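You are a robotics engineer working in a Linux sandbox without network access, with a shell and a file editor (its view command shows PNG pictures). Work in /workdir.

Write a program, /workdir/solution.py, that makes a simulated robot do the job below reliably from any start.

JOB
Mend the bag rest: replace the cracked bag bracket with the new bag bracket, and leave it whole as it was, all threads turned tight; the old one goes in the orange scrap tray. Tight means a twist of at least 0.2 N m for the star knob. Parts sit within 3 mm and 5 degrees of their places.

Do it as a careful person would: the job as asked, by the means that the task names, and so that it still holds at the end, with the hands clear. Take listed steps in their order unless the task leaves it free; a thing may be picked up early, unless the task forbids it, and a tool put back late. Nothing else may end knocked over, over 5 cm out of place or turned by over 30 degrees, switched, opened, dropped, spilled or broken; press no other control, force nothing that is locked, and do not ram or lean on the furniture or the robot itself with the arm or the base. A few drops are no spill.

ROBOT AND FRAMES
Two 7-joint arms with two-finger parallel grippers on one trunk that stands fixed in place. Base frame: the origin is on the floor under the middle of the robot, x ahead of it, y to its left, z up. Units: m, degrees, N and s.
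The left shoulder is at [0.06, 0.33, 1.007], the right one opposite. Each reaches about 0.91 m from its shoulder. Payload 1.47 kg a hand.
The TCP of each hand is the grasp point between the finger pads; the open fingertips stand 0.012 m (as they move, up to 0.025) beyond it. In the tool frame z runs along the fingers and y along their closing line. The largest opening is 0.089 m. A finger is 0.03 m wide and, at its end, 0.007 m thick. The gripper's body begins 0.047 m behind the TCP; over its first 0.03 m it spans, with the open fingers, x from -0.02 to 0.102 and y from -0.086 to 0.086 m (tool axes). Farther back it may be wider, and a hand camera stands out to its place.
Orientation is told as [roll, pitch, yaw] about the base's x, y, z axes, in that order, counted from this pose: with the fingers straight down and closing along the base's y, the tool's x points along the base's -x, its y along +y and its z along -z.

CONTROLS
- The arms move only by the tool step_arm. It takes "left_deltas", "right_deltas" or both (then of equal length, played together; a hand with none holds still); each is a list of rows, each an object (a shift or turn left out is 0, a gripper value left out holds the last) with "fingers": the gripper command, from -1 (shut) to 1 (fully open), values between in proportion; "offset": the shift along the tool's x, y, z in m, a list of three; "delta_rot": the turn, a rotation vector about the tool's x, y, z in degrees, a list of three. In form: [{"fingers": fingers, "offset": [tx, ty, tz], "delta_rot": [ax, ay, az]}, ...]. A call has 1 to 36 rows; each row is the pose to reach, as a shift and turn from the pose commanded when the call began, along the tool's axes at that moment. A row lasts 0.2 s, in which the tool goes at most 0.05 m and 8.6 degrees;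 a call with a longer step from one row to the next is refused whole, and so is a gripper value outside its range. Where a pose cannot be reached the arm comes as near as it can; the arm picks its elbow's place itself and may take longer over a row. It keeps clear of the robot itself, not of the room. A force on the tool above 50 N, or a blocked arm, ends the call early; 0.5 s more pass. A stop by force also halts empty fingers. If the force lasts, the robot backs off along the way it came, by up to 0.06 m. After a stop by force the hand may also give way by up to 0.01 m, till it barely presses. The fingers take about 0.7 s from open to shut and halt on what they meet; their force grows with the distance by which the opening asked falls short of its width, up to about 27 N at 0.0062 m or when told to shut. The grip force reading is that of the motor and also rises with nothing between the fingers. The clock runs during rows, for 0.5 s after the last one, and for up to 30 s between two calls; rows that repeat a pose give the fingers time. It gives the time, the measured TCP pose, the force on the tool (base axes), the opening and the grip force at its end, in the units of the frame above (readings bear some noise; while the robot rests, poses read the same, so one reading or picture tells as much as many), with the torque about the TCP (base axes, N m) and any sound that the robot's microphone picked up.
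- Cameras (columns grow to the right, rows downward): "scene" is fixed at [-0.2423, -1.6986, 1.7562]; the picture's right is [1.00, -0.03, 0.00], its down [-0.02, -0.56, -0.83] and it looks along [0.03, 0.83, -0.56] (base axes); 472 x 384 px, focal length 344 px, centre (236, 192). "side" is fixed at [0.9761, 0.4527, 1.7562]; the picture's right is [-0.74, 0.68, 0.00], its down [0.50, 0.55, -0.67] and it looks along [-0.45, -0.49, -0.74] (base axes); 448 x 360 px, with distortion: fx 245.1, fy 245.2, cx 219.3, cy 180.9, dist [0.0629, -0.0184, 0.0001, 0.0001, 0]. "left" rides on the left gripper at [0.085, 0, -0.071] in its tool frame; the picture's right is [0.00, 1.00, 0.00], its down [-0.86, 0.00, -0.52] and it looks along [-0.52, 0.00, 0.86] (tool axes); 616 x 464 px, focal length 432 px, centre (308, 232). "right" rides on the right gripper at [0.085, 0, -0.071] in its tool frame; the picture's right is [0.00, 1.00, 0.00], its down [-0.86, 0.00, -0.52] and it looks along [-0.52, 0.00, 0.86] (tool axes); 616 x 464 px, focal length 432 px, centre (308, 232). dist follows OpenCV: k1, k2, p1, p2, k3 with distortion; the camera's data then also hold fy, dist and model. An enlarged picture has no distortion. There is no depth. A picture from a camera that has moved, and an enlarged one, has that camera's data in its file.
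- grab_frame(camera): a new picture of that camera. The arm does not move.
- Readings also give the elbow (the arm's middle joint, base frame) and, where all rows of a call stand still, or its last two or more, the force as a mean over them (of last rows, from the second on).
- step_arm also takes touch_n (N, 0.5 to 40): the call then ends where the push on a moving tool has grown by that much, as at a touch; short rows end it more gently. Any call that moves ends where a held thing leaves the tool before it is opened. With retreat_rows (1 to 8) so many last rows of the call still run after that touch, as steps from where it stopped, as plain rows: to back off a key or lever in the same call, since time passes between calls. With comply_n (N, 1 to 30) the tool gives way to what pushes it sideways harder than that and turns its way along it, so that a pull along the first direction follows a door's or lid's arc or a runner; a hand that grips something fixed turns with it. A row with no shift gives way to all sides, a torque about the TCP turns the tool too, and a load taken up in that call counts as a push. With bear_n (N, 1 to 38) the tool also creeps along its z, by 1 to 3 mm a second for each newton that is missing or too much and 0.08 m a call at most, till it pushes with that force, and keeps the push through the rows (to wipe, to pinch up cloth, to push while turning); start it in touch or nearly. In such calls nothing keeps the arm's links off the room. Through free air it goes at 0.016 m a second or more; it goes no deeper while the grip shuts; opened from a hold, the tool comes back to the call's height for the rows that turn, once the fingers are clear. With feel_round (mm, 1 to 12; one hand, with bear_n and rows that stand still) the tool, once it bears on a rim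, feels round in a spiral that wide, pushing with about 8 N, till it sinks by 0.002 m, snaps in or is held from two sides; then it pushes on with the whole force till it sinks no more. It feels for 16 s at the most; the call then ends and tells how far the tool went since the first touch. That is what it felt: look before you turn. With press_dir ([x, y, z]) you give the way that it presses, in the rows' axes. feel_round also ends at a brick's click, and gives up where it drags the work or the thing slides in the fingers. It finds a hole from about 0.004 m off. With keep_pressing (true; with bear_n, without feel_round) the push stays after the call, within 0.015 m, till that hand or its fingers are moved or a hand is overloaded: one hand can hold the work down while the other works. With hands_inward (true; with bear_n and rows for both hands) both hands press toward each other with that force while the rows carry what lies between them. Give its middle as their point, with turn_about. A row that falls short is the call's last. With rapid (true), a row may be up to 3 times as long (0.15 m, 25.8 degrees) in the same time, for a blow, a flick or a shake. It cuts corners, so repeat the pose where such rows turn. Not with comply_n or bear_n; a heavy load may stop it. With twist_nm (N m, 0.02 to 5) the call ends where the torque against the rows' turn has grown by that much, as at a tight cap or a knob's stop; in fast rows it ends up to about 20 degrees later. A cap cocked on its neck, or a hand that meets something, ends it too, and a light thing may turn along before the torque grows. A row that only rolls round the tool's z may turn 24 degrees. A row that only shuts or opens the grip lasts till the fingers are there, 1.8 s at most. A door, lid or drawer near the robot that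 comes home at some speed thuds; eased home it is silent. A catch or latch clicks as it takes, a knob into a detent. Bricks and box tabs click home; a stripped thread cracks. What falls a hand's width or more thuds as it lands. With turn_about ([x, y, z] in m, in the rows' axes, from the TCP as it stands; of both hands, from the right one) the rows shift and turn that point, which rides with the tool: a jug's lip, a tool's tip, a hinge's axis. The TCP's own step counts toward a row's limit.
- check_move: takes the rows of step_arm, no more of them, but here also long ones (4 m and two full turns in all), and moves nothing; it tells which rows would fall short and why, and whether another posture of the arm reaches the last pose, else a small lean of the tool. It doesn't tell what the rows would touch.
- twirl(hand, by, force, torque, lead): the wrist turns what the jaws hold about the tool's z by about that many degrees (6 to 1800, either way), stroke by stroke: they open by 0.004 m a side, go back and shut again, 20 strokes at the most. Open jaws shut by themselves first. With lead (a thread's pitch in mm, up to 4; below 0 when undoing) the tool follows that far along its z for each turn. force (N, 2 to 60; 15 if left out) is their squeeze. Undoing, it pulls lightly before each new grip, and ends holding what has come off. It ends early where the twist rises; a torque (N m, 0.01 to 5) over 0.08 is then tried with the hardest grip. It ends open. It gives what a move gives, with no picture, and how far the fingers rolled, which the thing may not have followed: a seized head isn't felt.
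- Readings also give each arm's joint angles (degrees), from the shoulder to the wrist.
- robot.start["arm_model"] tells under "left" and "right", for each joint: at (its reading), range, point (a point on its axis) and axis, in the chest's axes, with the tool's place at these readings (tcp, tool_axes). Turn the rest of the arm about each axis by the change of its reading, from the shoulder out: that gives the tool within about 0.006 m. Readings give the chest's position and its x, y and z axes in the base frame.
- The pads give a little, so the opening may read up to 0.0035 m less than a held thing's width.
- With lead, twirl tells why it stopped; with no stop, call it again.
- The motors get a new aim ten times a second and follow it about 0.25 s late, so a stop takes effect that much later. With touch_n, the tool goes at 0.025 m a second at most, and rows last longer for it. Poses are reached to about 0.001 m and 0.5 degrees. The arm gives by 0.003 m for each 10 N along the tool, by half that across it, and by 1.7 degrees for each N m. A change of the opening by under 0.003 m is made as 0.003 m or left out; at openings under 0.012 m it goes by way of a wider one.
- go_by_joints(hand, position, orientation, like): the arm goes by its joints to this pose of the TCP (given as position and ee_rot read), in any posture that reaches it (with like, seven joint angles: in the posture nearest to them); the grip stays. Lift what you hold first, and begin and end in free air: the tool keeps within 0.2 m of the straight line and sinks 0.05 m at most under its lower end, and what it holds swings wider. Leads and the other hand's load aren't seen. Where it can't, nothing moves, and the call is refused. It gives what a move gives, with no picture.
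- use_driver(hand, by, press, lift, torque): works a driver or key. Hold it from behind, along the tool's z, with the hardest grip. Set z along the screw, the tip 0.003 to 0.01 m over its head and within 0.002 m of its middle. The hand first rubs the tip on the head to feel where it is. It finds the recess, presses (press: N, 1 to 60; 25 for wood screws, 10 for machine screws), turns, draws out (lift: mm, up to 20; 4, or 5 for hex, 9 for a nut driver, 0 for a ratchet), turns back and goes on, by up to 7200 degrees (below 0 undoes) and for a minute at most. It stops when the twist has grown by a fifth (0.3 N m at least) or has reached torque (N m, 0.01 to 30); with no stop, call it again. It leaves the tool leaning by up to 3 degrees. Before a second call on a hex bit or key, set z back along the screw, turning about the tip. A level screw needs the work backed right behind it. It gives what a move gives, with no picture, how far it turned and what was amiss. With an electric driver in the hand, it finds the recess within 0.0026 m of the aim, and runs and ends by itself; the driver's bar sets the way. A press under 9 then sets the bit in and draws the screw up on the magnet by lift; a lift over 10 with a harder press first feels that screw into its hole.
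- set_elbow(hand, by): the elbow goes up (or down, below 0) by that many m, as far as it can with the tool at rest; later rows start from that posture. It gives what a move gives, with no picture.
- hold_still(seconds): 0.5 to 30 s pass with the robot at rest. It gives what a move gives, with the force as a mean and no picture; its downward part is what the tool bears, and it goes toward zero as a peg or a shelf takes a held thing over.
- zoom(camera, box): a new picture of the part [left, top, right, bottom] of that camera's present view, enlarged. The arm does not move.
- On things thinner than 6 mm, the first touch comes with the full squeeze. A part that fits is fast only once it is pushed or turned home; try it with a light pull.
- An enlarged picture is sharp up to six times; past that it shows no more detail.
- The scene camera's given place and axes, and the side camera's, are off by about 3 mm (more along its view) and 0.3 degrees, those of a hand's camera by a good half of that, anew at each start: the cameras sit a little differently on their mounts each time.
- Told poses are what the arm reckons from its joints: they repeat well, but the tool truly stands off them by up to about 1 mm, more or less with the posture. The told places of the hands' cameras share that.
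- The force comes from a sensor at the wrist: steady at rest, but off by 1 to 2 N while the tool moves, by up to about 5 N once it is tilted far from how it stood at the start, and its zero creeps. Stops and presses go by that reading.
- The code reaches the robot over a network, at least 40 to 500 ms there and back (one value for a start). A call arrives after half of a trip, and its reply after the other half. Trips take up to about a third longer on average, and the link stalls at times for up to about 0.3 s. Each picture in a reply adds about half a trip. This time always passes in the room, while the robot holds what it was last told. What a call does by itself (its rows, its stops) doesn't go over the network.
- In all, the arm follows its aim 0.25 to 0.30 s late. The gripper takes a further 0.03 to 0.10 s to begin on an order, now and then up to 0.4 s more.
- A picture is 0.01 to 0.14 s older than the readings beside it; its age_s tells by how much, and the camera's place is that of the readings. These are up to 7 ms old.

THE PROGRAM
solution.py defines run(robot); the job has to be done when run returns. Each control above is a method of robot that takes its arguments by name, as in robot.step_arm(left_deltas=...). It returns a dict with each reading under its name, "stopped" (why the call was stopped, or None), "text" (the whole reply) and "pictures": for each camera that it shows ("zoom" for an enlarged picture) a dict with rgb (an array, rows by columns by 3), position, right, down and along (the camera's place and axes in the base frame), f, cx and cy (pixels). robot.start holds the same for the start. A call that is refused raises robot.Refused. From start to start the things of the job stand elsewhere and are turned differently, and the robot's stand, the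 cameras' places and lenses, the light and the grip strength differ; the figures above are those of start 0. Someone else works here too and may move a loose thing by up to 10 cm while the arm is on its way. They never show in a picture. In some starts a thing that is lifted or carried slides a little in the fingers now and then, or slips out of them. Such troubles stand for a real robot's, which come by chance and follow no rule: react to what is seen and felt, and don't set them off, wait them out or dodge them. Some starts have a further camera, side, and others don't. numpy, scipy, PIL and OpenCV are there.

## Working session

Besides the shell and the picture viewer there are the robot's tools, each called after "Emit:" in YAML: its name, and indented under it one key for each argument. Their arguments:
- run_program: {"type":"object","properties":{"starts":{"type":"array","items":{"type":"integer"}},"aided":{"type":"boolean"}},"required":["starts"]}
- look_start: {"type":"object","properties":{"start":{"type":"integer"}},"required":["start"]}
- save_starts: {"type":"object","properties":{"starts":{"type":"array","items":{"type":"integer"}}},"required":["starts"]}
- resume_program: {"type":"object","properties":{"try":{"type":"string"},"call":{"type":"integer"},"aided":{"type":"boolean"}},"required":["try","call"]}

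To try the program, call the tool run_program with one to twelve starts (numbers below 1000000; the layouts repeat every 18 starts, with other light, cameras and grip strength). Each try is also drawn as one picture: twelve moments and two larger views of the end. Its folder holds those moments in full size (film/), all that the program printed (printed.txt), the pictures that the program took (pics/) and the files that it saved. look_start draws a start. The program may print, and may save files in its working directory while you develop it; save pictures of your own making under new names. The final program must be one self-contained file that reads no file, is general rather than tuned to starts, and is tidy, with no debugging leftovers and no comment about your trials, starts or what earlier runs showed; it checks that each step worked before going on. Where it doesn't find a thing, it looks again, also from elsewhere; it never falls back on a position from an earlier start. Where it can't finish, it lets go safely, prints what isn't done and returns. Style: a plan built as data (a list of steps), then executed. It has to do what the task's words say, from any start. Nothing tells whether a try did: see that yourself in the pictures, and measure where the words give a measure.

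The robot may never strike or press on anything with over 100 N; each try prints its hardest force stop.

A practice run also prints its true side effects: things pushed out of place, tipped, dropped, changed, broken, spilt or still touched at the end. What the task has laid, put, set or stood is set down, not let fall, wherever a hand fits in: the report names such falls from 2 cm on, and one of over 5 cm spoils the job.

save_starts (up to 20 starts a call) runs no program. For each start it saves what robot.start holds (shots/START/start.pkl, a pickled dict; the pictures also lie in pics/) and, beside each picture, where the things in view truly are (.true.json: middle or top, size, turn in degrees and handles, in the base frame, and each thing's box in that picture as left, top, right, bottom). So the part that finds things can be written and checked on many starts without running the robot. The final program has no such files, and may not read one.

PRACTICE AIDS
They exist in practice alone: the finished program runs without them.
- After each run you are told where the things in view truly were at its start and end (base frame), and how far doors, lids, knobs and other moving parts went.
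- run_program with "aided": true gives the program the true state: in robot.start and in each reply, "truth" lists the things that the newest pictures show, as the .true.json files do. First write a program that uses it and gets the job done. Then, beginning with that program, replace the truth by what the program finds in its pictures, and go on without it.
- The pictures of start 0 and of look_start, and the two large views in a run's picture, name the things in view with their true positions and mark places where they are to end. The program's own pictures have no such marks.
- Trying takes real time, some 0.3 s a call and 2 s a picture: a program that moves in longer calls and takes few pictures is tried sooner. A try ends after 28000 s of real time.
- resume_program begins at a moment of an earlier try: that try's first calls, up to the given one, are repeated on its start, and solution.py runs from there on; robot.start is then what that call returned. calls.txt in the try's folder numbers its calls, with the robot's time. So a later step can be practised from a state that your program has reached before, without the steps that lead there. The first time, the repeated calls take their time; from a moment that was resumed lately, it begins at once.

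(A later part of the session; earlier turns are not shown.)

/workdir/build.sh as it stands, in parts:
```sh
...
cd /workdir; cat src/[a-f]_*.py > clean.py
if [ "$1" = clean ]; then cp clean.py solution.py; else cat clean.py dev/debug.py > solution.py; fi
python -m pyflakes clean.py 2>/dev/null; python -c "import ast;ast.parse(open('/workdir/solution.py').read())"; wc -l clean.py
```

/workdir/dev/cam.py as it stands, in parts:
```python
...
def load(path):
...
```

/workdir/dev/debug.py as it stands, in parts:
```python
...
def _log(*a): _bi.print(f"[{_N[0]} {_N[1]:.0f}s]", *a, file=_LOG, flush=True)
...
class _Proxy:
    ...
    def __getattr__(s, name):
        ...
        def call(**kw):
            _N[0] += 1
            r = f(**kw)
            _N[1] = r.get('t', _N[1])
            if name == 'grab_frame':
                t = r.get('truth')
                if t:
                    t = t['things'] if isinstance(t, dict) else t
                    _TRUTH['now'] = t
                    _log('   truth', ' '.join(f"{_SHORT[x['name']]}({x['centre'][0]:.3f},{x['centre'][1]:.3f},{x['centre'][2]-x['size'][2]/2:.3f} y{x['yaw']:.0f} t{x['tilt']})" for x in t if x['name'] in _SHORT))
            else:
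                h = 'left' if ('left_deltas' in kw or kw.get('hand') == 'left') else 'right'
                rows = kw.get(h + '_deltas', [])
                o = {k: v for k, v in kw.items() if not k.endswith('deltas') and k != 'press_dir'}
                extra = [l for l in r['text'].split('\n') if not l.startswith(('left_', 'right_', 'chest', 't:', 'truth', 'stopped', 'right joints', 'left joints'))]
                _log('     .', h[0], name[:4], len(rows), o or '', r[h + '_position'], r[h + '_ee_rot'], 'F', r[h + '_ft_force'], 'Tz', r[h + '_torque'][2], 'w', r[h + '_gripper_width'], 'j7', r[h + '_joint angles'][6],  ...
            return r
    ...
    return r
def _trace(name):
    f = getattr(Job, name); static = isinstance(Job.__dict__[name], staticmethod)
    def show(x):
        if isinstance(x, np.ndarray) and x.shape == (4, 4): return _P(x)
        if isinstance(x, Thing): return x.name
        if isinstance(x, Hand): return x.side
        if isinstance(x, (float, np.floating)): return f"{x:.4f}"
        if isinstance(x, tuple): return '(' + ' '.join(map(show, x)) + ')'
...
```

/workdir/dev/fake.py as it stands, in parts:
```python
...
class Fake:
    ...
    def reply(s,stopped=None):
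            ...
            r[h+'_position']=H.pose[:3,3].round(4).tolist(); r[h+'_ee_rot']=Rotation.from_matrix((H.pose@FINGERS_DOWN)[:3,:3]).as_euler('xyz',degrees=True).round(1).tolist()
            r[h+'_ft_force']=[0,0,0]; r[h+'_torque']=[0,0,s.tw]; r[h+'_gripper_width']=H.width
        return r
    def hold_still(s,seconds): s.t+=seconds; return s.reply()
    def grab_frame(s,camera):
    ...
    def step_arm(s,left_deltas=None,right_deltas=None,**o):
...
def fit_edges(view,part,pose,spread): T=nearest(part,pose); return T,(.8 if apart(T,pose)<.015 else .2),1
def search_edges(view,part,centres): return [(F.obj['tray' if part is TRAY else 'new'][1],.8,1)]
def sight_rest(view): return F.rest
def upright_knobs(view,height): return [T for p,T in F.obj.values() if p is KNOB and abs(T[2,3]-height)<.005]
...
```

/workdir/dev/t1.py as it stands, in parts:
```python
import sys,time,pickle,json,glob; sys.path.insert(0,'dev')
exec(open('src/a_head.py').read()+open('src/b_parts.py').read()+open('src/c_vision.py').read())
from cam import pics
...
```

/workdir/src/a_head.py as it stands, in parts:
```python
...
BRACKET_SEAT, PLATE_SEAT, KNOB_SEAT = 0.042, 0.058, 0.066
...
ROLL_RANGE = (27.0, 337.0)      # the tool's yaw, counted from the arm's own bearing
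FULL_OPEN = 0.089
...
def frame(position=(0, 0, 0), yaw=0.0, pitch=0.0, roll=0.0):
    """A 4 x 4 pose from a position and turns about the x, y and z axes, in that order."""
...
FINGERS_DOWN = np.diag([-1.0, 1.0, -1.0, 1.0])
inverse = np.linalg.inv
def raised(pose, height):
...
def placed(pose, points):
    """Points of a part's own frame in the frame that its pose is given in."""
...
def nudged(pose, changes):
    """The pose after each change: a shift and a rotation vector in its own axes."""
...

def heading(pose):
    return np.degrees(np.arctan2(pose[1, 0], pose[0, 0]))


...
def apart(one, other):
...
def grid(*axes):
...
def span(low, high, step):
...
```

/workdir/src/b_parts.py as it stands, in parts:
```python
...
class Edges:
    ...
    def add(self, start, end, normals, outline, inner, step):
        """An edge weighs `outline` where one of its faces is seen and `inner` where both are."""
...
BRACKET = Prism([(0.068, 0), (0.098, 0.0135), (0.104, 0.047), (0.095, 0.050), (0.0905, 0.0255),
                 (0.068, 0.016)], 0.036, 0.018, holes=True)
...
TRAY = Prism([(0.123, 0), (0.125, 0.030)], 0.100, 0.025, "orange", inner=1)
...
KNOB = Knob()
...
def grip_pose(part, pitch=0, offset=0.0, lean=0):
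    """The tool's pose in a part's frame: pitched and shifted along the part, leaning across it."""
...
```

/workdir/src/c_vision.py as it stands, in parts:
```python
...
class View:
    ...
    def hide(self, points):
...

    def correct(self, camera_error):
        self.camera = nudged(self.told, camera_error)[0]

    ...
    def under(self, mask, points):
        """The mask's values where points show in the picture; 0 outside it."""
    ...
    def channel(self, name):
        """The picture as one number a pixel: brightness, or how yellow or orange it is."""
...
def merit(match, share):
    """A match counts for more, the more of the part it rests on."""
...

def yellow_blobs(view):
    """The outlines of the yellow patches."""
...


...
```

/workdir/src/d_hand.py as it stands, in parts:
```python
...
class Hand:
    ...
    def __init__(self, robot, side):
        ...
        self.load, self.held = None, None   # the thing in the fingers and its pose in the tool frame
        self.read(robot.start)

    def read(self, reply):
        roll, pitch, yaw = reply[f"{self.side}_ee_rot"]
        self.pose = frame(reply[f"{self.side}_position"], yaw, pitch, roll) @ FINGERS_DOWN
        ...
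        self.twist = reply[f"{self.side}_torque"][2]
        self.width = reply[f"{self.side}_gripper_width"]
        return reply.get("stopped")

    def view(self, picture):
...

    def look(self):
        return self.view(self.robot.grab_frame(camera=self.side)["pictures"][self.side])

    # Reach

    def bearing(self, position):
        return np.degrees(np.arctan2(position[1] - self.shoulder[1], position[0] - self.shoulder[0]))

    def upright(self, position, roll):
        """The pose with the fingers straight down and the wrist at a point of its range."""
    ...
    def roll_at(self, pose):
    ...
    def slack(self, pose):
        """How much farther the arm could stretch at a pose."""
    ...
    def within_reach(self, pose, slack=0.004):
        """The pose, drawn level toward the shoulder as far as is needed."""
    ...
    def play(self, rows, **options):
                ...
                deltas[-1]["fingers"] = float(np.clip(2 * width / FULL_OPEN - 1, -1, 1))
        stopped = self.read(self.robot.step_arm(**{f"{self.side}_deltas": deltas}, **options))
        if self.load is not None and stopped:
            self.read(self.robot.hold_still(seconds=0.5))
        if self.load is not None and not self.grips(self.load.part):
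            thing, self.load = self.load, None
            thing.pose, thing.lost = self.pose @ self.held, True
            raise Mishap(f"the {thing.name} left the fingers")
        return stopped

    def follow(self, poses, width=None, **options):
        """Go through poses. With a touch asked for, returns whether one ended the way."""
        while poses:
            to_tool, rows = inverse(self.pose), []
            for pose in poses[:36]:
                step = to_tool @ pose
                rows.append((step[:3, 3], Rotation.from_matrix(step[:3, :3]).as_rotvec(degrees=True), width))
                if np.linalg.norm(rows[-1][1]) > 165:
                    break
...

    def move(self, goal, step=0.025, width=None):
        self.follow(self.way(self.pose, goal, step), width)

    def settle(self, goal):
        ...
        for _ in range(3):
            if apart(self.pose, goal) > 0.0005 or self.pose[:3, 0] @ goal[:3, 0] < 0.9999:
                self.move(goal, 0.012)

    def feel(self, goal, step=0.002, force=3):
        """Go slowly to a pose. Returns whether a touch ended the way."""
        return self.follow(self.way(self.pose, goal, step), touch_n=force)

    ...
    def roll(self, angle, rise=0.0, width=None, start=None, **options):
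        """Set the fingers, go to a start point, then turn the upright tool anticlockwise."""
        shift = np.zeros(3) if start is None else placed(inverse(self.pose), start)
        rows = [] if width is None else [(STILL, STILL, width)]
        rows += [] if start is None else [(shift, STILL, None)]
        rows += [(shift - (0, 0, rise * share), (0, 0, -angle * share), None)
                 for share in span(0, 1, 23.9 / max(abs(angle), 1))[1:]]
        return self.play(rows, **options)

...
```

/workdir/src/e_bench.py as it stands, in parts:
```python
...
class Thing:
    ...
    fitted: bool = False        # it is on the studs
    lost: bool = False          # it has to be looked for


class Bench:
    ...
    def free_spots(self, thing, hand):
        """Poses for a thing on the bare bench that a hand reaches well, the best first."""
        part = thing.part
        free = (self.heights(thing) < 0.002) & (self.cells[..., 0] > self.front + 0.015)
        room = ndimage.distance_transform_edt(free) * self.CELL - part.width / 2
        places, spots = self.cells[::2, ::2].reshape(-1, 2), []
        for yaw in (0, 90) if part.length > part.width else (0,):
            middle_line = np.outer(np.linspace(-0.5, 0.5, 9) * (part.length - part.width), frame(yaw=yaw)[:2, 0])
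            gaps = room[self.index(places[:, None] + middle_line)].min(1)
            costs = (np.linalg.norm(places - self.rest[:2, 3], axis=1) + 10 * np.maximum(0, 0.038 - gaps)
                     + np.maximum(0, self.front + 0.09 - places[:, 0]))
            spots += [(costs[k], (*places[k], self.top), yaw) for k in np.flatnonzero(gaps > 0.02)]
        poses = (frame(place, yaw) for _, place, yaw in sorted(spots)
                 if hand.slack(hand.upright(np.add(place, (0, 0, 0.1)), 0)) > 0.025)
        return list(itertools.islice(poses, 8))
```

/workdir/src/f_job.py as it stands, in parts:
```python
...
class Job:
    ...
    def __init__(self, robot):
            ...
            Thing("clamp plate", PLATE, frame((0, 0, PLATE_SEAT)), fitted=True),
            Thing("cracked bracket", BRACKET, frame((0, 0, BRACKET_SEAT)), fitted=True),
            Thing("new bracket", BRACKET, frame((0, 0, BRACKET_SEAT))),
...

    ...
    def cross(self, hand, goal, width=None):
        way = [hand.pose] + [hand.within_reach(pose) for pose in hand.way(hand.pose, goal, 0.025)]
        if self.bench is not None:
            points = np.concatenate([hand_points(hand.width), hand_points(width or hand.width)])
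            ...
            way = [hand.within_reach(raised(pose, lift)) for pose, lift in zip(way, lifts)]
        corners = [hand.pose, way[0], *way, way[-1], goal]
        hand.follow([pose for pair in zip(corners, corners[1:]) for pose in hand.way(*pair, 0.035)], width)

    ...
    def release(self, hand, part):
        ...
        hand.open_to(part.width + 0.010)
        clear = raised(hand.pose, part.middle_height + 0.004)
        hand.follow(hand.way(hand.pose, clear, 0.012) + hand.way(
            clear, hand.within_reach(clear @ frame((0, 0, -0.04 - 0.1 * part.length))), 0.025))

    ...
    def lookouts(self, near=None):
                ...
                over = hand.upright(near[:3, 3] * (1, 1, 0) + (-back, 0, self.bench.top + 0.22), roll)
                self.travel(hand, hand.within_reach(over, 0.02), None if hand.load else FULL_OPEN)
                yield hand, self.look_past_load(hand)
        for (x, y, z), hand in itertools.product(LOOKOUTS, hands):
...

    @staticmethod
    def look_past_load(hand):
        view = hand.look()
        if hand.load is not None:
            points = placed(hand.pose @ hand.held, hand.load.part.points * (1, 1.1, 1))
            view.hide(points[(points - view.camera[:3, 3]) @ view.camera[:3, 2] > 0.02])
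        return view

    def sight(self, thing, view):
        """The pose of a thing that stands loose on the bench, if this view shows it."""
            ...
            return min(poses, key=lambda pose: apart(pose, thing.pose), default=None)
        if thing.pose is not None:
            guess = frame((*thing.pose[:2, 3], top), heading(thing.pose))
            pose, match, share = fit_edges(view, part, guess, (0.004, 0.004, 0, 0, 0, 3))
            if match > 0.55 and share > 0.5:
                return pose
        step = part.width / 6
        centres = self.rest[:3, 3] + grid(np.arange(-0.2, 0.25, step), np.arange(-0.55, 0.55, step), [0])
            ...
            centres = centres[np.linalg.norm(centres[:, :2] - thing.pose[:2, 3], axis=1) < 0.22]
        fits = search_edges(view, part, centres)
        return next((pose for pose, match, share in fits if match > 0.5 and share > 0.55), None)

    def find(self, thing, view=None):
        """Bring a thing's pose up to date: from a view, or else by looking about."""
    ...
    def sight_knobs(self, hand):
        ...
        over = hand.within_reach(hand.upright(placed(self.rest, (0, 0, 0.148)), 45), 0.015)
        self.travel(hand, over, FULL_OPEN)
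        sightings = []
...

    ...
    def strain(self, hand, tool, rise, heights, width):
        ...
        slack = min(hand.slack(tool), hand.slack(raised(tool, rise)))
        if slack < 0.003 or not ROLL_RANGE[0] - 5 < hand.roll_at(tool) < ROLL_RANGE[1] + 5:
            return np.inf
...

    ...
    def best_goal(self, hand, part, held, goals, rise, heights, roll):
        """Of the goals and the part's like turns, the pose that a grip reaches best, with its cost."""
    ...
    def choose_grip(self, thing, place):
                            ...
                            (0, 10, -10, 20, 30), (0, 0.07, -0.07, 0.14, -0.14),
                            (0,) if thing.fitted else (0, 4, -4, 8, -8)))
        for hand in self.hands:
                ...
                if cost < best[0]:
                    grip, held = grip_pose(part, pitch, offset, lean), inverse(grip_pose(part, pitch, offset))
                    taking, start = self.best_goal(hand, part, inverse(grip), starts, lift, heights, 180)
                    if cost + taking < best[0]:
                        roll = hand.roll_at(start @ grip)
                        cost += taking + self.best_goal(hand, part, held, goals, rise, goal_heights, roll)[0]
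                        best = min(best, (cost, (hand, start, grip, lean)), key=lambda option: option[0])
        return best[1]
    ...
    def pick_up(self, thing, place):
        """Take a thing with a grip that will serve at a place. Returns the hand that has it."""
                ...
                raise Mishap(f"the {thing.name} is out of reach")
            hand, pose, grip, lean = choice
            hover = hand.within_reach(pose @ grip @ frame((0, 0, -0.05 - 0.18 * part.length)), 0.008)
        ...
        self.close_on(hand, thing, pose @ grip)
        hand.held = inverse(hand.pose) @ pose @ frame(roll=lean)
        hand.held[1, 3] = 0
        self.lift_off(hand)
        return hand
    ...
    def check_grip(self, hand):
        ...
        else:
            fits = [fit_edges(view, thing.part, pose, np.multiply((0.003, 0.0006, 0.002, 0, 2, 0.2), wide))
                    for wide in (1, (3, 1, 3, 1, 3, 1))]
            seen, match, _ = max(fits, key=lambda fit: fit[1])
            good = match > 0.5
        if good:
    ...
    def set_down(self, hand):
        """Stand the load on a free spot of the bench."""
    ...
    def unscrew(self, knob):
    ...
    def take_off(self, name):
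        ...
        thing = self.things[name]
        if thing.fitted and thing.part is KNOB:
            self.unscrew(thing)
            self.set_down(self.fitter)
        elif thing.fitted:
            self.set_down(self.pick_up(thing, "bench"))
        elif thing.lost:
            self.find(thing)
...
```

```bash
cd /workdir && cp -r src /tmp/src_013 && python - <<'E'
import re
def sub(f,a,b,n=1):
    s=open(f).read(); assert s.count(a)>=1,(f,a); assert n!=1 or s.count(a)==1,(f,a,s.count(a)); open(f,'w').write(s.replace(a,b))
h='src/d_hand.py'; j='src/f_job.py'; v='src/c_vision.py'; e='src/e_bench.py'
sub(h,'''        self.read(robot.start)

''','''        self.read(robot.start)
        self.aim = self.pose                # the pose last commanded, from which rows count

''')
sub(h,'''        self.width = reply[f"{self.side}_gripper_width"]
''','''        self.width = reply[f"{self.side}_gripper_width"]
        self.joints = reply[f"{self.side}_joint angles"]
''')
sub(h,'''        stopped = self.read(self.robot.step_arm(**{f"{self.side}_deltas": deltas}, **options))
''','''        stopped = self.read(self.robot.step_arm(**{f"{self.side}_deltas": deltas}, **options))
        self.aim = nudged(self.aim, [*rows[-1][0], *rows[-1][1]])[0]
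        if stopped or "bear_n" in options or apart(self.aim, self.pose) > 0.004:
            self.aim = self.pose
        elif np.linalg.norm(self.force[:2]) < 1.5:
            self.aim = nudged(self.aim, 0.25 * change(self.aim, self.pose))[0]
''')
sub(h,'''            to_tool, rows = inverse(self.pose), []
            for pose in poses[:36]:
                step = to_tool @ pose
                rows.append((step[:3, 3], Rotation.from_matrix(step[:3, :3]).as_rotvec(degrees=True), width))
''','''            rows = []
            for pose in poses[:36]:
                rows.append((*np.split(change(self.aim, pose), 2), None if self.load else width))
''')
sub(h,'''        self.follow(self.way(self.pose, goal, step), width)
''','''        self.follow(self.way(self.aim, goal, step), width)

    def raise_elbow(self):
        """Reaching out with the elbow off to the side would run the first joint to its end."""
        if self.joints[1] < 10 or abs(self.joints[2]) > 70:
            self.read(self.robot.set_elbow(hand=self.side, by=0.3))
            self.aim = self.pose
''')
sub(h,"> 0.0005 or self.pose[:3, 0]","> 0.0006 or self.pose[:3, 0]")
sub(h,"self.follow(self.way(self.pose, goal, step), touch_n=force)","self.follow(self.way(self.aim, goal, step), touch_n=force)")
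sub(h,"placed(inverse(self.pose), start)","placed(inverse(self.aim), start)")
sub(h,'''    def look(self):
        return self.view(self.robot.grab_frame(camera=self.side)["pictures"][self.side])
''','''    def look(self):
        return self.view(self.robot.grab_frame(camera=self.side)["pictures"][self.side])

    def look_past_load(self):
        view = self.look()
        if self.load is not None:
            view.hide_part(self.load.part, self.pose @ self.held)
        return view
''')
sub('src/a_head.py','''def heading(pose):''','''def change(start, end):
    """The shift and the rotation vector, in a pose's own axes, that lead to another pose."""
    step = inverse(start) @ end
    return np.append(step[:3, 3], Rotation.from_matrix(step[:3, :3]).as_rotvec(degrees=True))


def heading(pose):''')
sub(v,'''    def correct(self''','''    def hide_part(self, part, pose):
        for x in span(-part.length / 2, part.length / 2, 0.01):
            points = placed(pose, part.points[abs(part.points[:, 0] - x) < 0.012] * (1, 1.1, 1))
            points = points[(points - self.camera[:3, 3]) @ self.camera[:3, 2] > 0.01]
            if len(points):
                self.hide(points)

    def correct(self''')
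sub(v,'''def yellow_blobs(view):''','''def shows_crack(view, pose):
    """Whether a bracket has the pale crack across one end of its top; None if that is hidden."""
    found = []
    for end in (-1, 1):
        points = placed(pose, grid(end * span(0.05, 0.065, 0.0005), span(-0.012, 0.012, 0.001), [0.016]))
        if view.under(view.clear, points).mean() > 0.7:
            grey = view.under(view.channel("grey"), points)[view.under(view.clear, points) > 0]
            found.append(np.percentile(grey, 93) - np.percentile(grey, 40) > 0.4)
    return any(found) if any(found) or len(found) == 2 else None


def yellow_blobs(view):''')
sub(j,'''    @staticmethod
    def look_past_load(hand):
        view = hand.look()
        if hand.load is not None:
            points = placed(hand.pose @ hand.held, hand.load.part.points * (1, 1.1, 1))
            view.hide(points[(points - view.camera[:3, 3]) @ view.camera[:3, 2] > 0.02])
        return view

''','')
sub(j,"self.look_past_load(hand)","hand.look_past_load()",3)
sub(j,", None if hand.load else FULL_OPEN)",", FULL_OPEN)",2)
sub(j,'''        way = [hand.pose] + [hand.within_reach(pose) for pose in hand.way(hand.pose, goal, 0.025)]
''','''        hand.raise_elbow()
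        way = [hand.aim] + [hand.within_reach(pose) for pose in hand.way(hand.aim, goal, 0.025)]
''')
sub(j,"corners = [hand.pose, way[0]","corners = [hand.aim, way[0]")
sub(j,'''        clear = raised(hand.pose, part.middle_height + 0.004)
        hand.follow(hand.way(hand.pose, clear, 0.012)''','''        clear = hand.within_reach(raised(hand.aim, part.middle_height + 0.004), 0)
        hand.follow(hand.way(hand.aim, clear, 0.012)''')
sub(j,'''        if thing.pose is not None:
            guess = frame((*thing.pose[:2, 3], top), heading(thing.pose))
            pose, match, share = fit_edges(view, part, guess, (0.004, 0.004, 0, 0, 0, 3))
            if match > 0.55 and share > 0.5:
                return pose
''','''
        def is_it(pose, match, share):
            mixed_up = part is BRACKET and shows_crack(view, pose) == (not thing.cracked)
            return match > 0.48 and share > 0.5 and not mixed_up

        if thing.pose is not None:
            guess = frame((*thing.pose[:2, 3], top), heading(thing.pose))
            fit = fit_edges(view, part, guess, (0.004, 0.004, 0, 0, 0, 3))
            if fit[1] > 0.52 and is_it(*fit):
                return fit[0]
''')
sub(j,'''        fits = search_edges(view, part, centres)
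        return next((pose for pose, match, share in fits if match > 0.5 and share > 0.55), None)
''','''        return next((fit[0] for fit in search_edges(view, part, centres) if is_it(*fit)), None)
''')
sub(j,'''frame((0, 0, BRACKET_SEAT)), fitted=True),''','''frame((0, 0, BRACKET_SEAT)), fitted=True, cracked=True),''')
sub(e,'''    lost: bool''','''    cracked: bool = False
    lost: bool''')
sub(j,"ROLL_RANGE[0] - 5 < hand.roll_at(tool) < ROLL_RANGE[1] + 5","ROLL_RANGE[0] - 5 < hand.roll_at(tool) < ROLL_RANGE[1] + 3")
sub(j,'''                            (0,) if thing.fitted else (0, 4, -4, 8, -8)))''','''                            (0, 4, -4, 8, -8) if place == "bench" and not thing.fitted else (0,)))''')
sub(j,'''                    grip, held = grip_pose(part, pitch, offset, lean), inverse(grip_pose(part, pitch, offset))
                    taking, start = self.best_goal(hand, part, inverse(grip), starts, lift, heights, 180)
''','''                    grip = grip_pose(part, pitch, offset, lean)
                    held = inverse(grip)
                    taking, start = self.best_goal(hand, part, held, starts, lift, heights, 180)
''')
sub(j,"(cost, (hand, start, grip, lean))","(cost, (hand, start, grip))")
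sub(j,"hand, pose, grip, lean = choice","hand, pose, grip = choice")
sub(j,'''        hand.held = inverse(hand.pose) @ pose @ frame(roll=lean)
        hand.held[1, 3] = 0
''','''        hand.held = inverse(hand.pose) @ pose
        hand.held[1, 3] = inverse(grip)[1, 3]
''')
sub(j,'''        part = thing.part
        if thing.lost:
            self.find(thing)
        for _ in range(4):''','''        part = thing.part
        for hand in self.hands:
            if hand.load is thing:
                return hand
        if thing.lost:
            self.find(thing)
        for _ in range(4):''')
sub(j,'''            seen, match, _ = max(fits, key=lambda fit: fit[1])
''','''            seen, match, _ = fits[int(merit(*fits[1][1:]) > merit(*fits[0][1:]) + 0.02)]
''')
sub(j,"(0.003, 0.0006, 0.002, 0, 2, 0.2)","(0.003, 0.0006, 0.002, 0, 2, 0.4)")
sub(j,'''        if thing.fitted and thing.part is KNOB:
            self.unscrew(thing)
            self.set_down(self.fitter)
        elif thing.fitted:
            self.set_down(self.pick_up(thing, "bench"))
''','''        if thing.fitted and thing.part is KNOB:
            self.unscrew(thing)
        if thing.fitted or any(hand.load is thing for hand in self.hands):
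            self.set_down(self.pick_up(thing, "bench"))
''')
sub(j,'''            seen, match, _ = fit_edges(hand.look_past_load(), TRAY, self.tray.pose, (0.001, 0.003, 0, 0, 0, 1.5))
            if match > 0.45 and apart''','''            seen, match, share = fit_edges(hand.look_past_load(), TRAY, self.tray.pose, (0.001, 0.003, 0, 0, 0, 1.5))
            if match > 0.45 and share > 0.1 and apart''')
sub(e,'''        places, spots = self.cells[::2, ::2].reshape(-1, 2), []
        for yaw in (0, 90) if part.length > part.width else (0,):''','''        places, ranked, spots = self.cells[::2, ::2].reshape(-1, 2), [], []
        for yaw in range(0, 180, 30) if part.length > part.width else (0,):''')
sub(e,'''            spots += [(costs[k], (*places[k], self.top), yaw) for k in np.flatnonzero(gaps > 0.02)]
        poses = (frame(place, yaw) for _, place, yaw in sorted(spots)
                 if hand.slack(hand.upright(np.add(place, (0, 0, 0.1)), 0)) > 0.025)
        return list(itertools.islice(poses, 8))
''','''            ranked += [(costs[k], tuple(places[k]), yaw) for k in np.flatnonzero(gaps > 0.02)]
        for _, place, yaw in sorted(ranked):
            if len(spots) < 20 and all(np.hypot(*np.subtract(place, p)) > 0.035 for p, y in spots if y == yaw):
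                if hand.slack(frame((*place, self.top + 0.1)) @ FINGERS_DOWN) > 0.025:
                    spots.append((place, yaw))
        return [frame((*place, self.top), yaw) for place, yaw in spots]
''')
# debug: all joints
sub('dev/debug.py',"'j7', r[h + '_joint angles'][6]","'j', ','.join(str(round(x)) for x in r[h + '_joint angles'])")
sub('dev/debug.py',"def _trace(name):","""_crack = shows_crack
def shows_crack(view, pose):
    r = _crack(view, pose); _log('   crack', r); return r
def _trace(name):""")
sub('dev/fake.py',"r[h+'_gripper_width']=H.width","r[h+'_gripper_width']=H.width; r[h+'_joint angles']=[0,50,0,0,0,0,0]")
sub('dev/fake.py',"    def hold_still","    def set_elbow(s,hand,by): return s.reply()\n    def hold_still")
sub('dev/fake.py',"def sight_rest(view)","def shows_crack(view,pose): return None\ndef sight_rest(view)")
E
./build.sh && python dev/fake.py 0 1 2 3 4 5 6 7 8 9 10 11 12 13 14 15 16 17 2>&1 | grep -v ^Done | cut -c1-700
```

```text
1284 clean.py
== 0
   sim 503s calls 189 cpu 2 minslack 0.0040 put k0 [0.582 0.027 0.741]; put k1 [ 0.582 -0.042  0.741]; l pl rpy[ 0.  0. 90.] off-0.000; put pl [ 0.592 -0.113  0.741]; l old rpy[ 0.  0. 90.] off0.000; put old [0.676 0.224 0.745]; r new rpy[   0.   10. -167.] off0.004; put new [0.68  0.025 0.783]; l pl rpy[  0.   0. 180.] off-0.000; put pl [0.68  0.025 0.798]
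== 1
   sim 447s calls 176 cpu 2 minslack 0.0040 put k0 [ 0.632 -0.123  0.741]; put k1 [ 0.633 -0.193  0.741]; r pl rpy[ -0. -10.  90.] off0.004; put pl [ 0.643 -0.262  0.741]; r old rpy[  0.  20. -90.] off0.008; put old [0.71  0.066 0.745]; r new rpy[  0.  10. 168.] off-0.004; put new [ 0.73  -0.125  0.783]; r pl rpy[ -0.  10. 180.] off-0.004; put pl [ 0.73  -0.125  0.799]
== 2
   sim 493s calls 186 cpu 2 minslack 0.0150 put k0 [ 0.582 -0.073  0.741]; put k1 [ 0.582 -0.142  0.741]; r pl rpy[  0.   0. -90.] off-0.000; put pl [0.593 0.017 0.741]; l old rpy[-0. 20. 90.] off-0.007; put old [0.689 0.139 0.745]; r new rpy[   0.    0. -178.] off-0.000; put new [ 0.68  -0.075  0.783]; r pl rpy[   0.    0. -150.] off0.000; put pl [ 0.68  -0.075  0.798]
== 3
   sim 485s calls 186 cpu 2 minslack 0.0040 put k0 [0.583 0.058 0.741]; put k1 [ 0.742 -0.213  0.741]; r pl rpy[  0.   0. -90.] off-0.000; put pl [ 0.643 -0.243  0.741]; l old rpy[ 0. 10. 90.] off-0.004; put old [0.657 0.181 0.745]; r new rpy[  0.   0. -77.] off0.000; put new [ 0.68  -0.025  0.783]; r pl rpy[   0.    0. -150.] off0.000; put pl [ 0.68  -0.025  0.798]
== 4
   sim 482s calls 186 cpu 2 minslack 0.0150 put k0 [ 0.623 -0.223  0.741]; put k1 [ 0.732 -0.253  0.741]; r pl rpy[  0.   0. -90.] off-0.000; put pl [ 0.643 -0.292  0.741]; r old rpy[  0.  20. -90.] off0.008; put old [0.662 0.114 0.745]; r new rpy[  0.  -0. -80.] off-0.000; put new [ 0.68  -0.075  0.783]; r pl rpy[   0.    0. -180.] off0.000; put pl [ 0.68  -0.075  0.799]
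== 5
   sim 480s calls 184 cpu 2 minslack 0.0150 put k0 [ 0.582 -0.073  0.741]; put k1 [ 0.582 -0.142  0.741]; r pl rpy[  0.   0. -90.] off-0.000; put pl [ 0.723 -0.242  0.741]; r old rpy[  0.  20. -90.] off0.008; put old [0.681 0.121 0.745]; r new rpy[  0.   0. 145.] off-0.000; put new [ 0.68  -0.075  0.783]; r pl rpy[   0.    0. -180.] off0.000; put pl [ 0.68  -0.075  0.799]
== 6
   sim 495s calls 188 cpu 2 minslack 0.0040 put k0 [0.603 0.098 0.741]; put k1 [ 0.642 -0.193  0.741]; r pl rpy[  0.   0. -90.] off0.000; put pl [ 0.743 -0.202  0.741]; l old rpy[  0. -10. -90.] off-0.004; put old [0.666 0.2   0.745]; r new rpy[   0.    0. -110.] off0.000; put new [ 0.68  -0.025  0.783]; r pl rpy[  0.   0. -90.] off-0.000; put pl [ 0.68  -0.025  0.798]
== 7
   sim 490s calls 186 cpu 2 minslack 0.0150 put k0 [ 0.582 -0.073  0.741]; put k1 [ 0.582 -0.142  0.741]; r pl rpy[  0.   0. -90.] off-0.000; put pl [0.593 0.017 0.741]; l old rpy[ 0. 20. 90.] off-0.007; put old [0.674 0.13  0.745]; r new rpy[  0.   0. 168.] off-0.000; put new [ 0.68  -0.075  0.783]; r pl rpy[   0.    0. -120.] off-0.000; put pl [ 0.68  -0.075  0.799]
== 8
   sim 437s calls 175 cpu 2 minslack 0.0342 put k0 [ 0.582 -0.123  0.741]; put k1 [ 0.582 -0.192  0.741]; r pl rpy[  0.   0. -90.] off0.000; put pl [ 0.583 -0.033  0.741]; r old rpy[  0.  30. -90.] off0.011; put old [0.708 0.092 0.745]; r new rpy[  0.  -0. 163.] off0.000; put new [ 0.68  -0.125  0.783]; r pl rpy[   0.   -0. -120.] off0.000; put pl [ 0.68  -0.125  0.798]
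== 9
   sim 436s calls 175 cpu 2 minslack 0.0040 put k0 [ 0.642 -0.003  0.741]; put k1 [ 0.683 -0.283  0.741]; r pl rpy[ -0.  10. -90.] off0.004; put pl [ 0.743 -0.323  0.741]; r old rpy[  0.  20. -90.] off0.008; put old [0.698 0.093 0.745]; r new rpy[  0.  10. -99.] off-0.004; put new [ 0.73  -0.125  0.783]; r pl rpy[   0.   10. -120.] off0.004; put pl [ 0.73  -0.125  0.799]
== 10
   sim 493s calls 186 cpu 2 minslack 0.0150 put k0 [ 0.582 -0.073  0.741]; put k1 [ 0.582 -0.142  0.741]; r pl rpy[  0.   0. -90.] off-0.000; put pl [ 0.603 -0.232  0.741]; l old rpy[ 0. 20. 90.] off-0.007; put old [0.713 0.123 0.745]; r new rpy[   0.    0. -170.] off-0.000; put new [ 0.68  -0.075  0.783]; r pl rpy[   0.    0. -180.] off0.000; put pl [ 0.68  -0.075  0.799]
== 11
   sim 498s calls 190 cpu 2 minslack 0.0150 put k0 [ 0.582 -0.073  0.741]; put k1 [ 0.582 -0.142  0.741]; r pl rpy[  0.   0. -90.] off-0.000; put pl [0.573 0.037 0.741]; l old rpy[ 0. 20. 90.] off-0.007; put old [0.728 0.161 0.745]; r new rpy[  0.   0. 141.] off0.000; put new [ 0.68  -0.075  0.783]; r pl rpy[  0.   0. -90.] off0.000; put pl [ 0.68  -0.075  0.799]
== 12
   sim 491s calls 186 cpu 2 minslack 0.0040 put k0 [0.583 0.068 0.741]; put k1 [ 0.742 -0.213  0.741]; r pl rpy[  0.   0. -90.] off-0.000; put pl [ 0.643 -0.243  0.741]; l old rpy[ 0. 10. 90.] off-0.004; put old [0.669 0.162 0.745]; r new rpy[  0.   0. -74.] off-0.000; put new [ 0.68  -0.025  0.783]; r pl rpy[   0.    0. -150.] off0.000; put pl [ 0.68  -0.025  0.798]
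== 13
   sim 476s calls 185 cpu 2 minslack 0.0150 put k0 [ 0.582 -0.073  0.741]; put k1 [ 0.582 -0.142  0.741]; r pl rpy[  0.   0. -90.] off-0.000; put pl [0.593 0.017 0.741]; r old rpy[ -0.  20. -90.] off0.008; put old [0.654 0.146 0.745]; r new rpy[  -0.    0. -170.] off-0.000; put new [ 0.68  -0.075  0.783]; r pl rpy[   0.    0. -120.] off0.000; put pl [ 0.68  -0.075  0.799]
== 14
   sim 441s calls 176 cpu 2 minslack 0.0270 put k0 [ 0.582 -0.103  0.741]; put k1 [ 0.583 -0.032  0.741]; r pl rpy[  0.   0. -90.] off0.000; put pl [ 0.723 -0.293  0.741]; r old rpy[  0.  30. -90.] off0.011; put old [0.742 0.063 0.745]; r new rpy[-0.  0. 98.] off0.000; put new [ 0.68  -0.125  0.783]; r pl rpy[   0.    0. -180.] off0.000; put pl [ 0.68  -0.125  0.798]
== 15
   sim 499s calls 189 cpu 2 minslack 0.0039 put k0 [0.582 0.027 0.741]; put k1 [ 0.582 -0.042  0.741]; l pl rpy[ 0.  0. 90.] off-0.000; put pl [ 0.562 -0.143  0.741]; l old rpy[ 0.  0. 90.] off-0.000; put old [0.68  0.228 0.745]; r new rpy[   0.   30. -101.] off0.018; put new [0.68  0.025 0.783]; l pl rpy[ 0.  0. 90.] off-0.000; put pl [0.68  0.025 0.798]
== 16
   sim 475s calls 184 cpu 2 minslack 0.0150 put k0 [ 0.582 -0.073  0.741]; put k1 [ 0.583 -0.002  0.741]; r pl rpy[  0.   0. -90.] off-0.000; put pl [ 0.723 -0.252  0.741]; r old rpy[  0.  20. -90.] off0.008; put old [0.676 0.109 0.745]; r new rpy[  0.   0. -88.] off0.000; put new [ 0.68  -0.075  0.783]; r pl rpy[  -0.    0. -120.] off0.000; put pl [ 0.68  -0.075  0.799]
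== 17
   sim 507s calls 196 cpu 2 minslack 0.0040 put k0 [ 0.583 -0.022  0.741]; put k1 [ 0.582 -0.092  0.741]; r pl rpy[  0.   0. -90.] off-0.000; put pl [ 0.613 -0.193  0.741]; l old rpy[ 0. 10. 90.] off-0.004; put old [0.684 0.187 0.745]; r new rpy[  8.  20. -85.] off0.008; TABLE 0.7376; put new [ 0.733 -0.203  0.741]; r new rpy[  -0.   -0. -120.] off-0.000; put new [ 0.68  -0.025  0.783]; r pl rpy[  0.  -0. -90.] off0.000; put pl [ 0.68  -0.025  0.798]
```

Emit:
run_program:
  starts: [0,1,6,17]
  aided: true

```text
start 0: the program ran to its end; ended at 581 s after 274 calls; force stops 0; side effects: none; picture: runs/015_start0/film.png
truly, at the start (base frame, m): new bag bracket middle [0.675, -0.178, 0.765], turned 13.0 degrees; clamp plate middle [0.68, 0.025, 0.802], turned -90.0 degrees; star knob middle [0.68, 0.059, 0.815], turned -90.0 degrees; star knob middle [0.68, -0.009, 0.815], turned -90.0 degrees; cracked bag bracket middle [0.68, 0.025, 0.807], turned -90.0 degrees; scrap top [0.676, 0.224, 0.744], turned 3.0 degrees; orange scrap tray middle [0.676, 0.224, 0.755], turned 3.0 degrees; green grinding wheel middle [0.65, 0.385, 0.78], turned -90.0 degrees; round wooden prop middle [0.65, 0.385, 0.755], turned -90.0 degrees; green plug middle [0.547, -0.354, 0.746], turned 0.0 degrees; reducing bush middle [0.57, 0.475, 0.749], turned -90.0 degrees; yellow plug middle [0.597, -0.36, 0.746], turned 180.0 degrees; red plug middle [0.635, -0.339, 0.746], turned 0.0 degrees; brass hand nut middle [0.645, 0.488, 0.748], turned -90.0 degrees; blue plug middle [0.679, -0.334, 0.746], turned 0.0 degrees
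truly, at the end (base frame, m): new bag bracket middle [0.68, 0.025, 0.807], turned 90.0 degrees; clamp plate middle [0.68, 0.024, 0.802], turned -90.0 degrees; star knob middle [0.68, 0.059, 0.815], turned -174.0 degrees; star knob middle [0.68, -0.009, 0.815], turned -115.0 degrees; cracked bag bracket middle [0.678, 0.224, 0.769], turned 3.0 degrees; scrap top [0.676, 0.224, 0.744], turned 3.0 degrees; green plug middle [0.547, -0.354, 0.746], turned 0.0 degrees; yellow plug middle [0.597, -0.36, 0.746], turned 180.0 degrees; green grinding wheel middle [0.65, 0.385, 0.78], turned -90.0 degrees; reducing bush middle [0.57, 0.475, 0.749], turned -90.0 degrees; red plug middle [0.635, -0.339, 0.746], turned 0.0 degrees; round wooden prop middle [0.65, 0.385, 0.755], turned -90.0 degrees; paper blotter middle [0.585, 0.56, 0.758], turned -90.0 degrees; blue plug middle [0.679, -0.334, 0.746], turned 0.0 degrees; brass hand nut middle [0.645, 0.488, 0.748], turned -90.0 degrees; orange scrap tray middle [0.676, 0.224, 0.755], turned 3.0 degrees
[272 572s] Done: the new bracket is fitted, both knobs are tight and the cracked bracket is in the tray.
[274 580s] cpu 12

start 1: the program ran to its end; ended at 605 s after 259 calls; force stops 0; side effects: none; picture: runs/015_start1/film.png
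truly, at the start (base frame, m): new bag bracket middle [0.705, -0.345, 0.765], turned 168.0 degrees; clamp plate middle [0.73, -0.125, 0.802], turned -90.0 degrees; star knob middle [0.73, -0.091, 0.815], turned -90.0 degrees; star knob middle [0.73, -0.159, 0.815], turned -90.0 degrees; cracked bag bracket middle [0.73, -0.125, 0.807], turned -90.0 degrees; scrap top [0.71, 0.066, 0.744], turned -8.0 degrees; green plug middle [0.597, -0.504, 0.746], turned 0.0 degrees; yellow plug middle [0.646, -0.511, 0.746], turned 180.0 degrees; red plug middle [0.685, -0.489, 0.746], turned 0.0 degrees; blue plug middle [0.729, -0.484, 0.746], turned 0.0 degrees
truly, at the end (base frame, m): new bag bracket middle [0.73, -0.124, 0.807], turned -90.0 degrees; clamp plate middle [0.73, -0.126, 0.802], turned 90.0 degrees; star knob middle [0.73, -0.091, 0.815], turned -123.0 degrees; star knob middle [0.73, -0.159, 0.815], turned 175.0 degrees; cracked bag bracket middle [0.708, 0.067, 0.769], turned 173.0 degrees; scrap top [0.71, 0.066, 0.744], turned -8.0 degrees; reducing bush middle [0.62, 0.325, 0.749], turned -90.0 degrees; paper blotter middle [0.635, 0.41, 0.758], turned -90.0 degrees; green plug middle [0.597, -0.504, 0.746], turned 0.0 degrees; blotter rest middle [0.635, 0.455, 0.751], turned -90.0 degrees; green grinding wheel middle [0.7, 0.235, 0.78], turned -90.0 degrees; brass hand nut middle [0.695, 0.338, 0.748], turned -90.0 degrees; round wooden prop middle [0.7, 0.235, 0.755], turned -90.0 degrees
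[258 600s] Done: the new bracket is fitted, both knobs are tight and the cracked bracket is in the tray.
[259 605s] cpu 14

start 6: the program ran to its end; ended at 618 s after 280 calls; force stops 0; side effects: none; picture: runs/015_start6/film.png
truly, at the start (base frame, m): new bag bracket middle [0.572, -0.061, 0.765], turned -110.0 degrees; clamp plate middle [0.68, -0.025, 0.802], turned -90.0 degrees; star knob middle [0.68, 0.009, 0.815], turned -90.0 degrees; star knob middle [0.68, -0.059, 0.815], turned -90.0 degrees; cracked bag bracket middle [0.68, -0.025, 0.807], turned -90.0 degrees; scrap top [0.666, 0.2, 0.744], turned 2.0 degrees; green grinding wheel middle [0.65, 0.335, 0.78], turned -90.0 degrees; orange scrap tray middle [0.666, 0.2, 0.755], turned 2.0 degrees; round wooden prop middle [0.65, 0.335, 0.755], turned -90.0 degrees; reducing bush middle [0.57, 0.425, 0.749], turned -90.0 degrees; brass hand nut middle [0.645, 0.438, 0.748], turned -90.0 degrees
truly, at the end (base frame, m): new bag bracket middle [0.68, -0.025, 0.807], turned -90.0 degrees; clamp plate middle [0.68, -0.025, 0.802], turned -90.0 degrees; star knob middle [0.68, 0.009, 0.815], turned -145.0 degrees; star knob middle [0.68, -0.059, 0.815], turned -106.0 degrees; cracked bag bracket middle [0.665, 0.2, 0.769], turned -178.0 degrees; scrap top [0.666, 0.2, 0.744], turned 2.0 degrees; green plug middle [0.547, -0.404, 0.746], turned 0.0 degrees; reducing bush middle [0.57, 0.425, 0.749], turned -90.0 degrees; green grinding wheel middle [0.65, 0.335, 0.78], turned -90.0 degrees; yellow plug middle [0.597, -0.41, 0.746], turned 180.0 degrees; paper blotter middle [0.585, 0.51, 0.758], turned -90.0 degrees; red plug middle [0.635, -0.389, 0.746], turned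 0.0 degrees; round wooden prop middle [0.65, 0.335, 0.755], turned -90.0 degrees; brass hand nut middle [0.645, 0.438, 0.748], turned -90.0 degrees; blue plug middle [0.679, -0.384, 0.746], turned 0.0 degrees; blotter rest middle [0.585, 0.555, 0.751], turned -90.0 degrees
[279 612s] Done: the new bracket is fitted, both knobs are tight and the cracked bracket is in the tray.
[280 618s] cpu 11

start 17: the program ran to its end; ended at 346 s after 144 calls; force stops 0; side effects: none; picture: runs/015_start17/film.png
truly, at the start (base frame, m): new bag bracket middle [0.795, -0.087, 0.765], turned 92.0 degrees; clamp plate middle [0.68, -0.025, 0.802], turned -90.0 degrees; star knob middle [0.68, 0.009, 0.815], turned -90.0 degrees; star knob middle [0.68, -0.059, 0.815], turned -90.0 degrees; cracked bag bracket middle [0.68, -0.025, 0.807], turned -90.0 degrees; scrap top [0.684, 0.187, 0.744], turned 4.0 degrees; green plug middle [0.547, -0.404, 0.746], turned 0.0 degrees; yellow plug middle [0.597, -0.41, 0.746], turned 180.0 degrees; red plug middle [0.635, -0.389, 0.746], turned 0.0 degrees
truly, at the end (base frame, m): new bag bracket middle [0.795, -0.087, 0.765], turned 92.0 degrees; clamp plate middle [0.602, -0.162, 0.744], turned -30.0 degrees; star knob middle [0.581, -0.08, 0.749], turned -81.0 degrees; star knob middle [0.581, -0.02, 0.749], turned -76.0 degrees; cracked bag bracket middle [0.686, 0.187, 0.769], turned 4.0 degrees; scrap top [0.684, 0.187, 0.744], turned 4.0 degrees; green plug middle [0.547, -0.404, 0.746], turned 0.0 degrees; reducing bush middle [0.57, 0.425, 0.749], turned -90.0 degrees; green grinding wheel middle [0.65, 0.335, 0.78], turned -90.0 degrees; yellow plug middle [0.597, -0.41, 0.746], turned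 180.0 degrees; paper blotter middle [0.585, 0.51, 0.758], turned -90.0 degrees; red plug middle [0.635, -0.389, 0.746], turned 0.0 degrees; round wooden prop middle [0.65, 0.335, 0.755], turned -90.0 degrees; brass hand nut middle [0.645, 0.438, 0.748], turned -90.0 degrees; blue plug middle [0.679, -0.384, 0.746], turned 0.0 degrees; blotter rest middle [0.585, 0.555, 0.751], turned -90.0 degrees
[133 325s] Trouble (fit the new bracket): the new bracket is out of reach
[137 332s] Trouble (fit the new bracket): the new bracket is out of reach
[139 335s] Trouble (fit the new bracket): the new bracket is out of reach
[141 337s] Trouble (fit the new bracket): the new bracket is out of reach
[143 340s] Not done: fit the new bracket; put the clamp plate back; screw the first knob tight; screw the second knob tight
[144 345s] cpu 10
```

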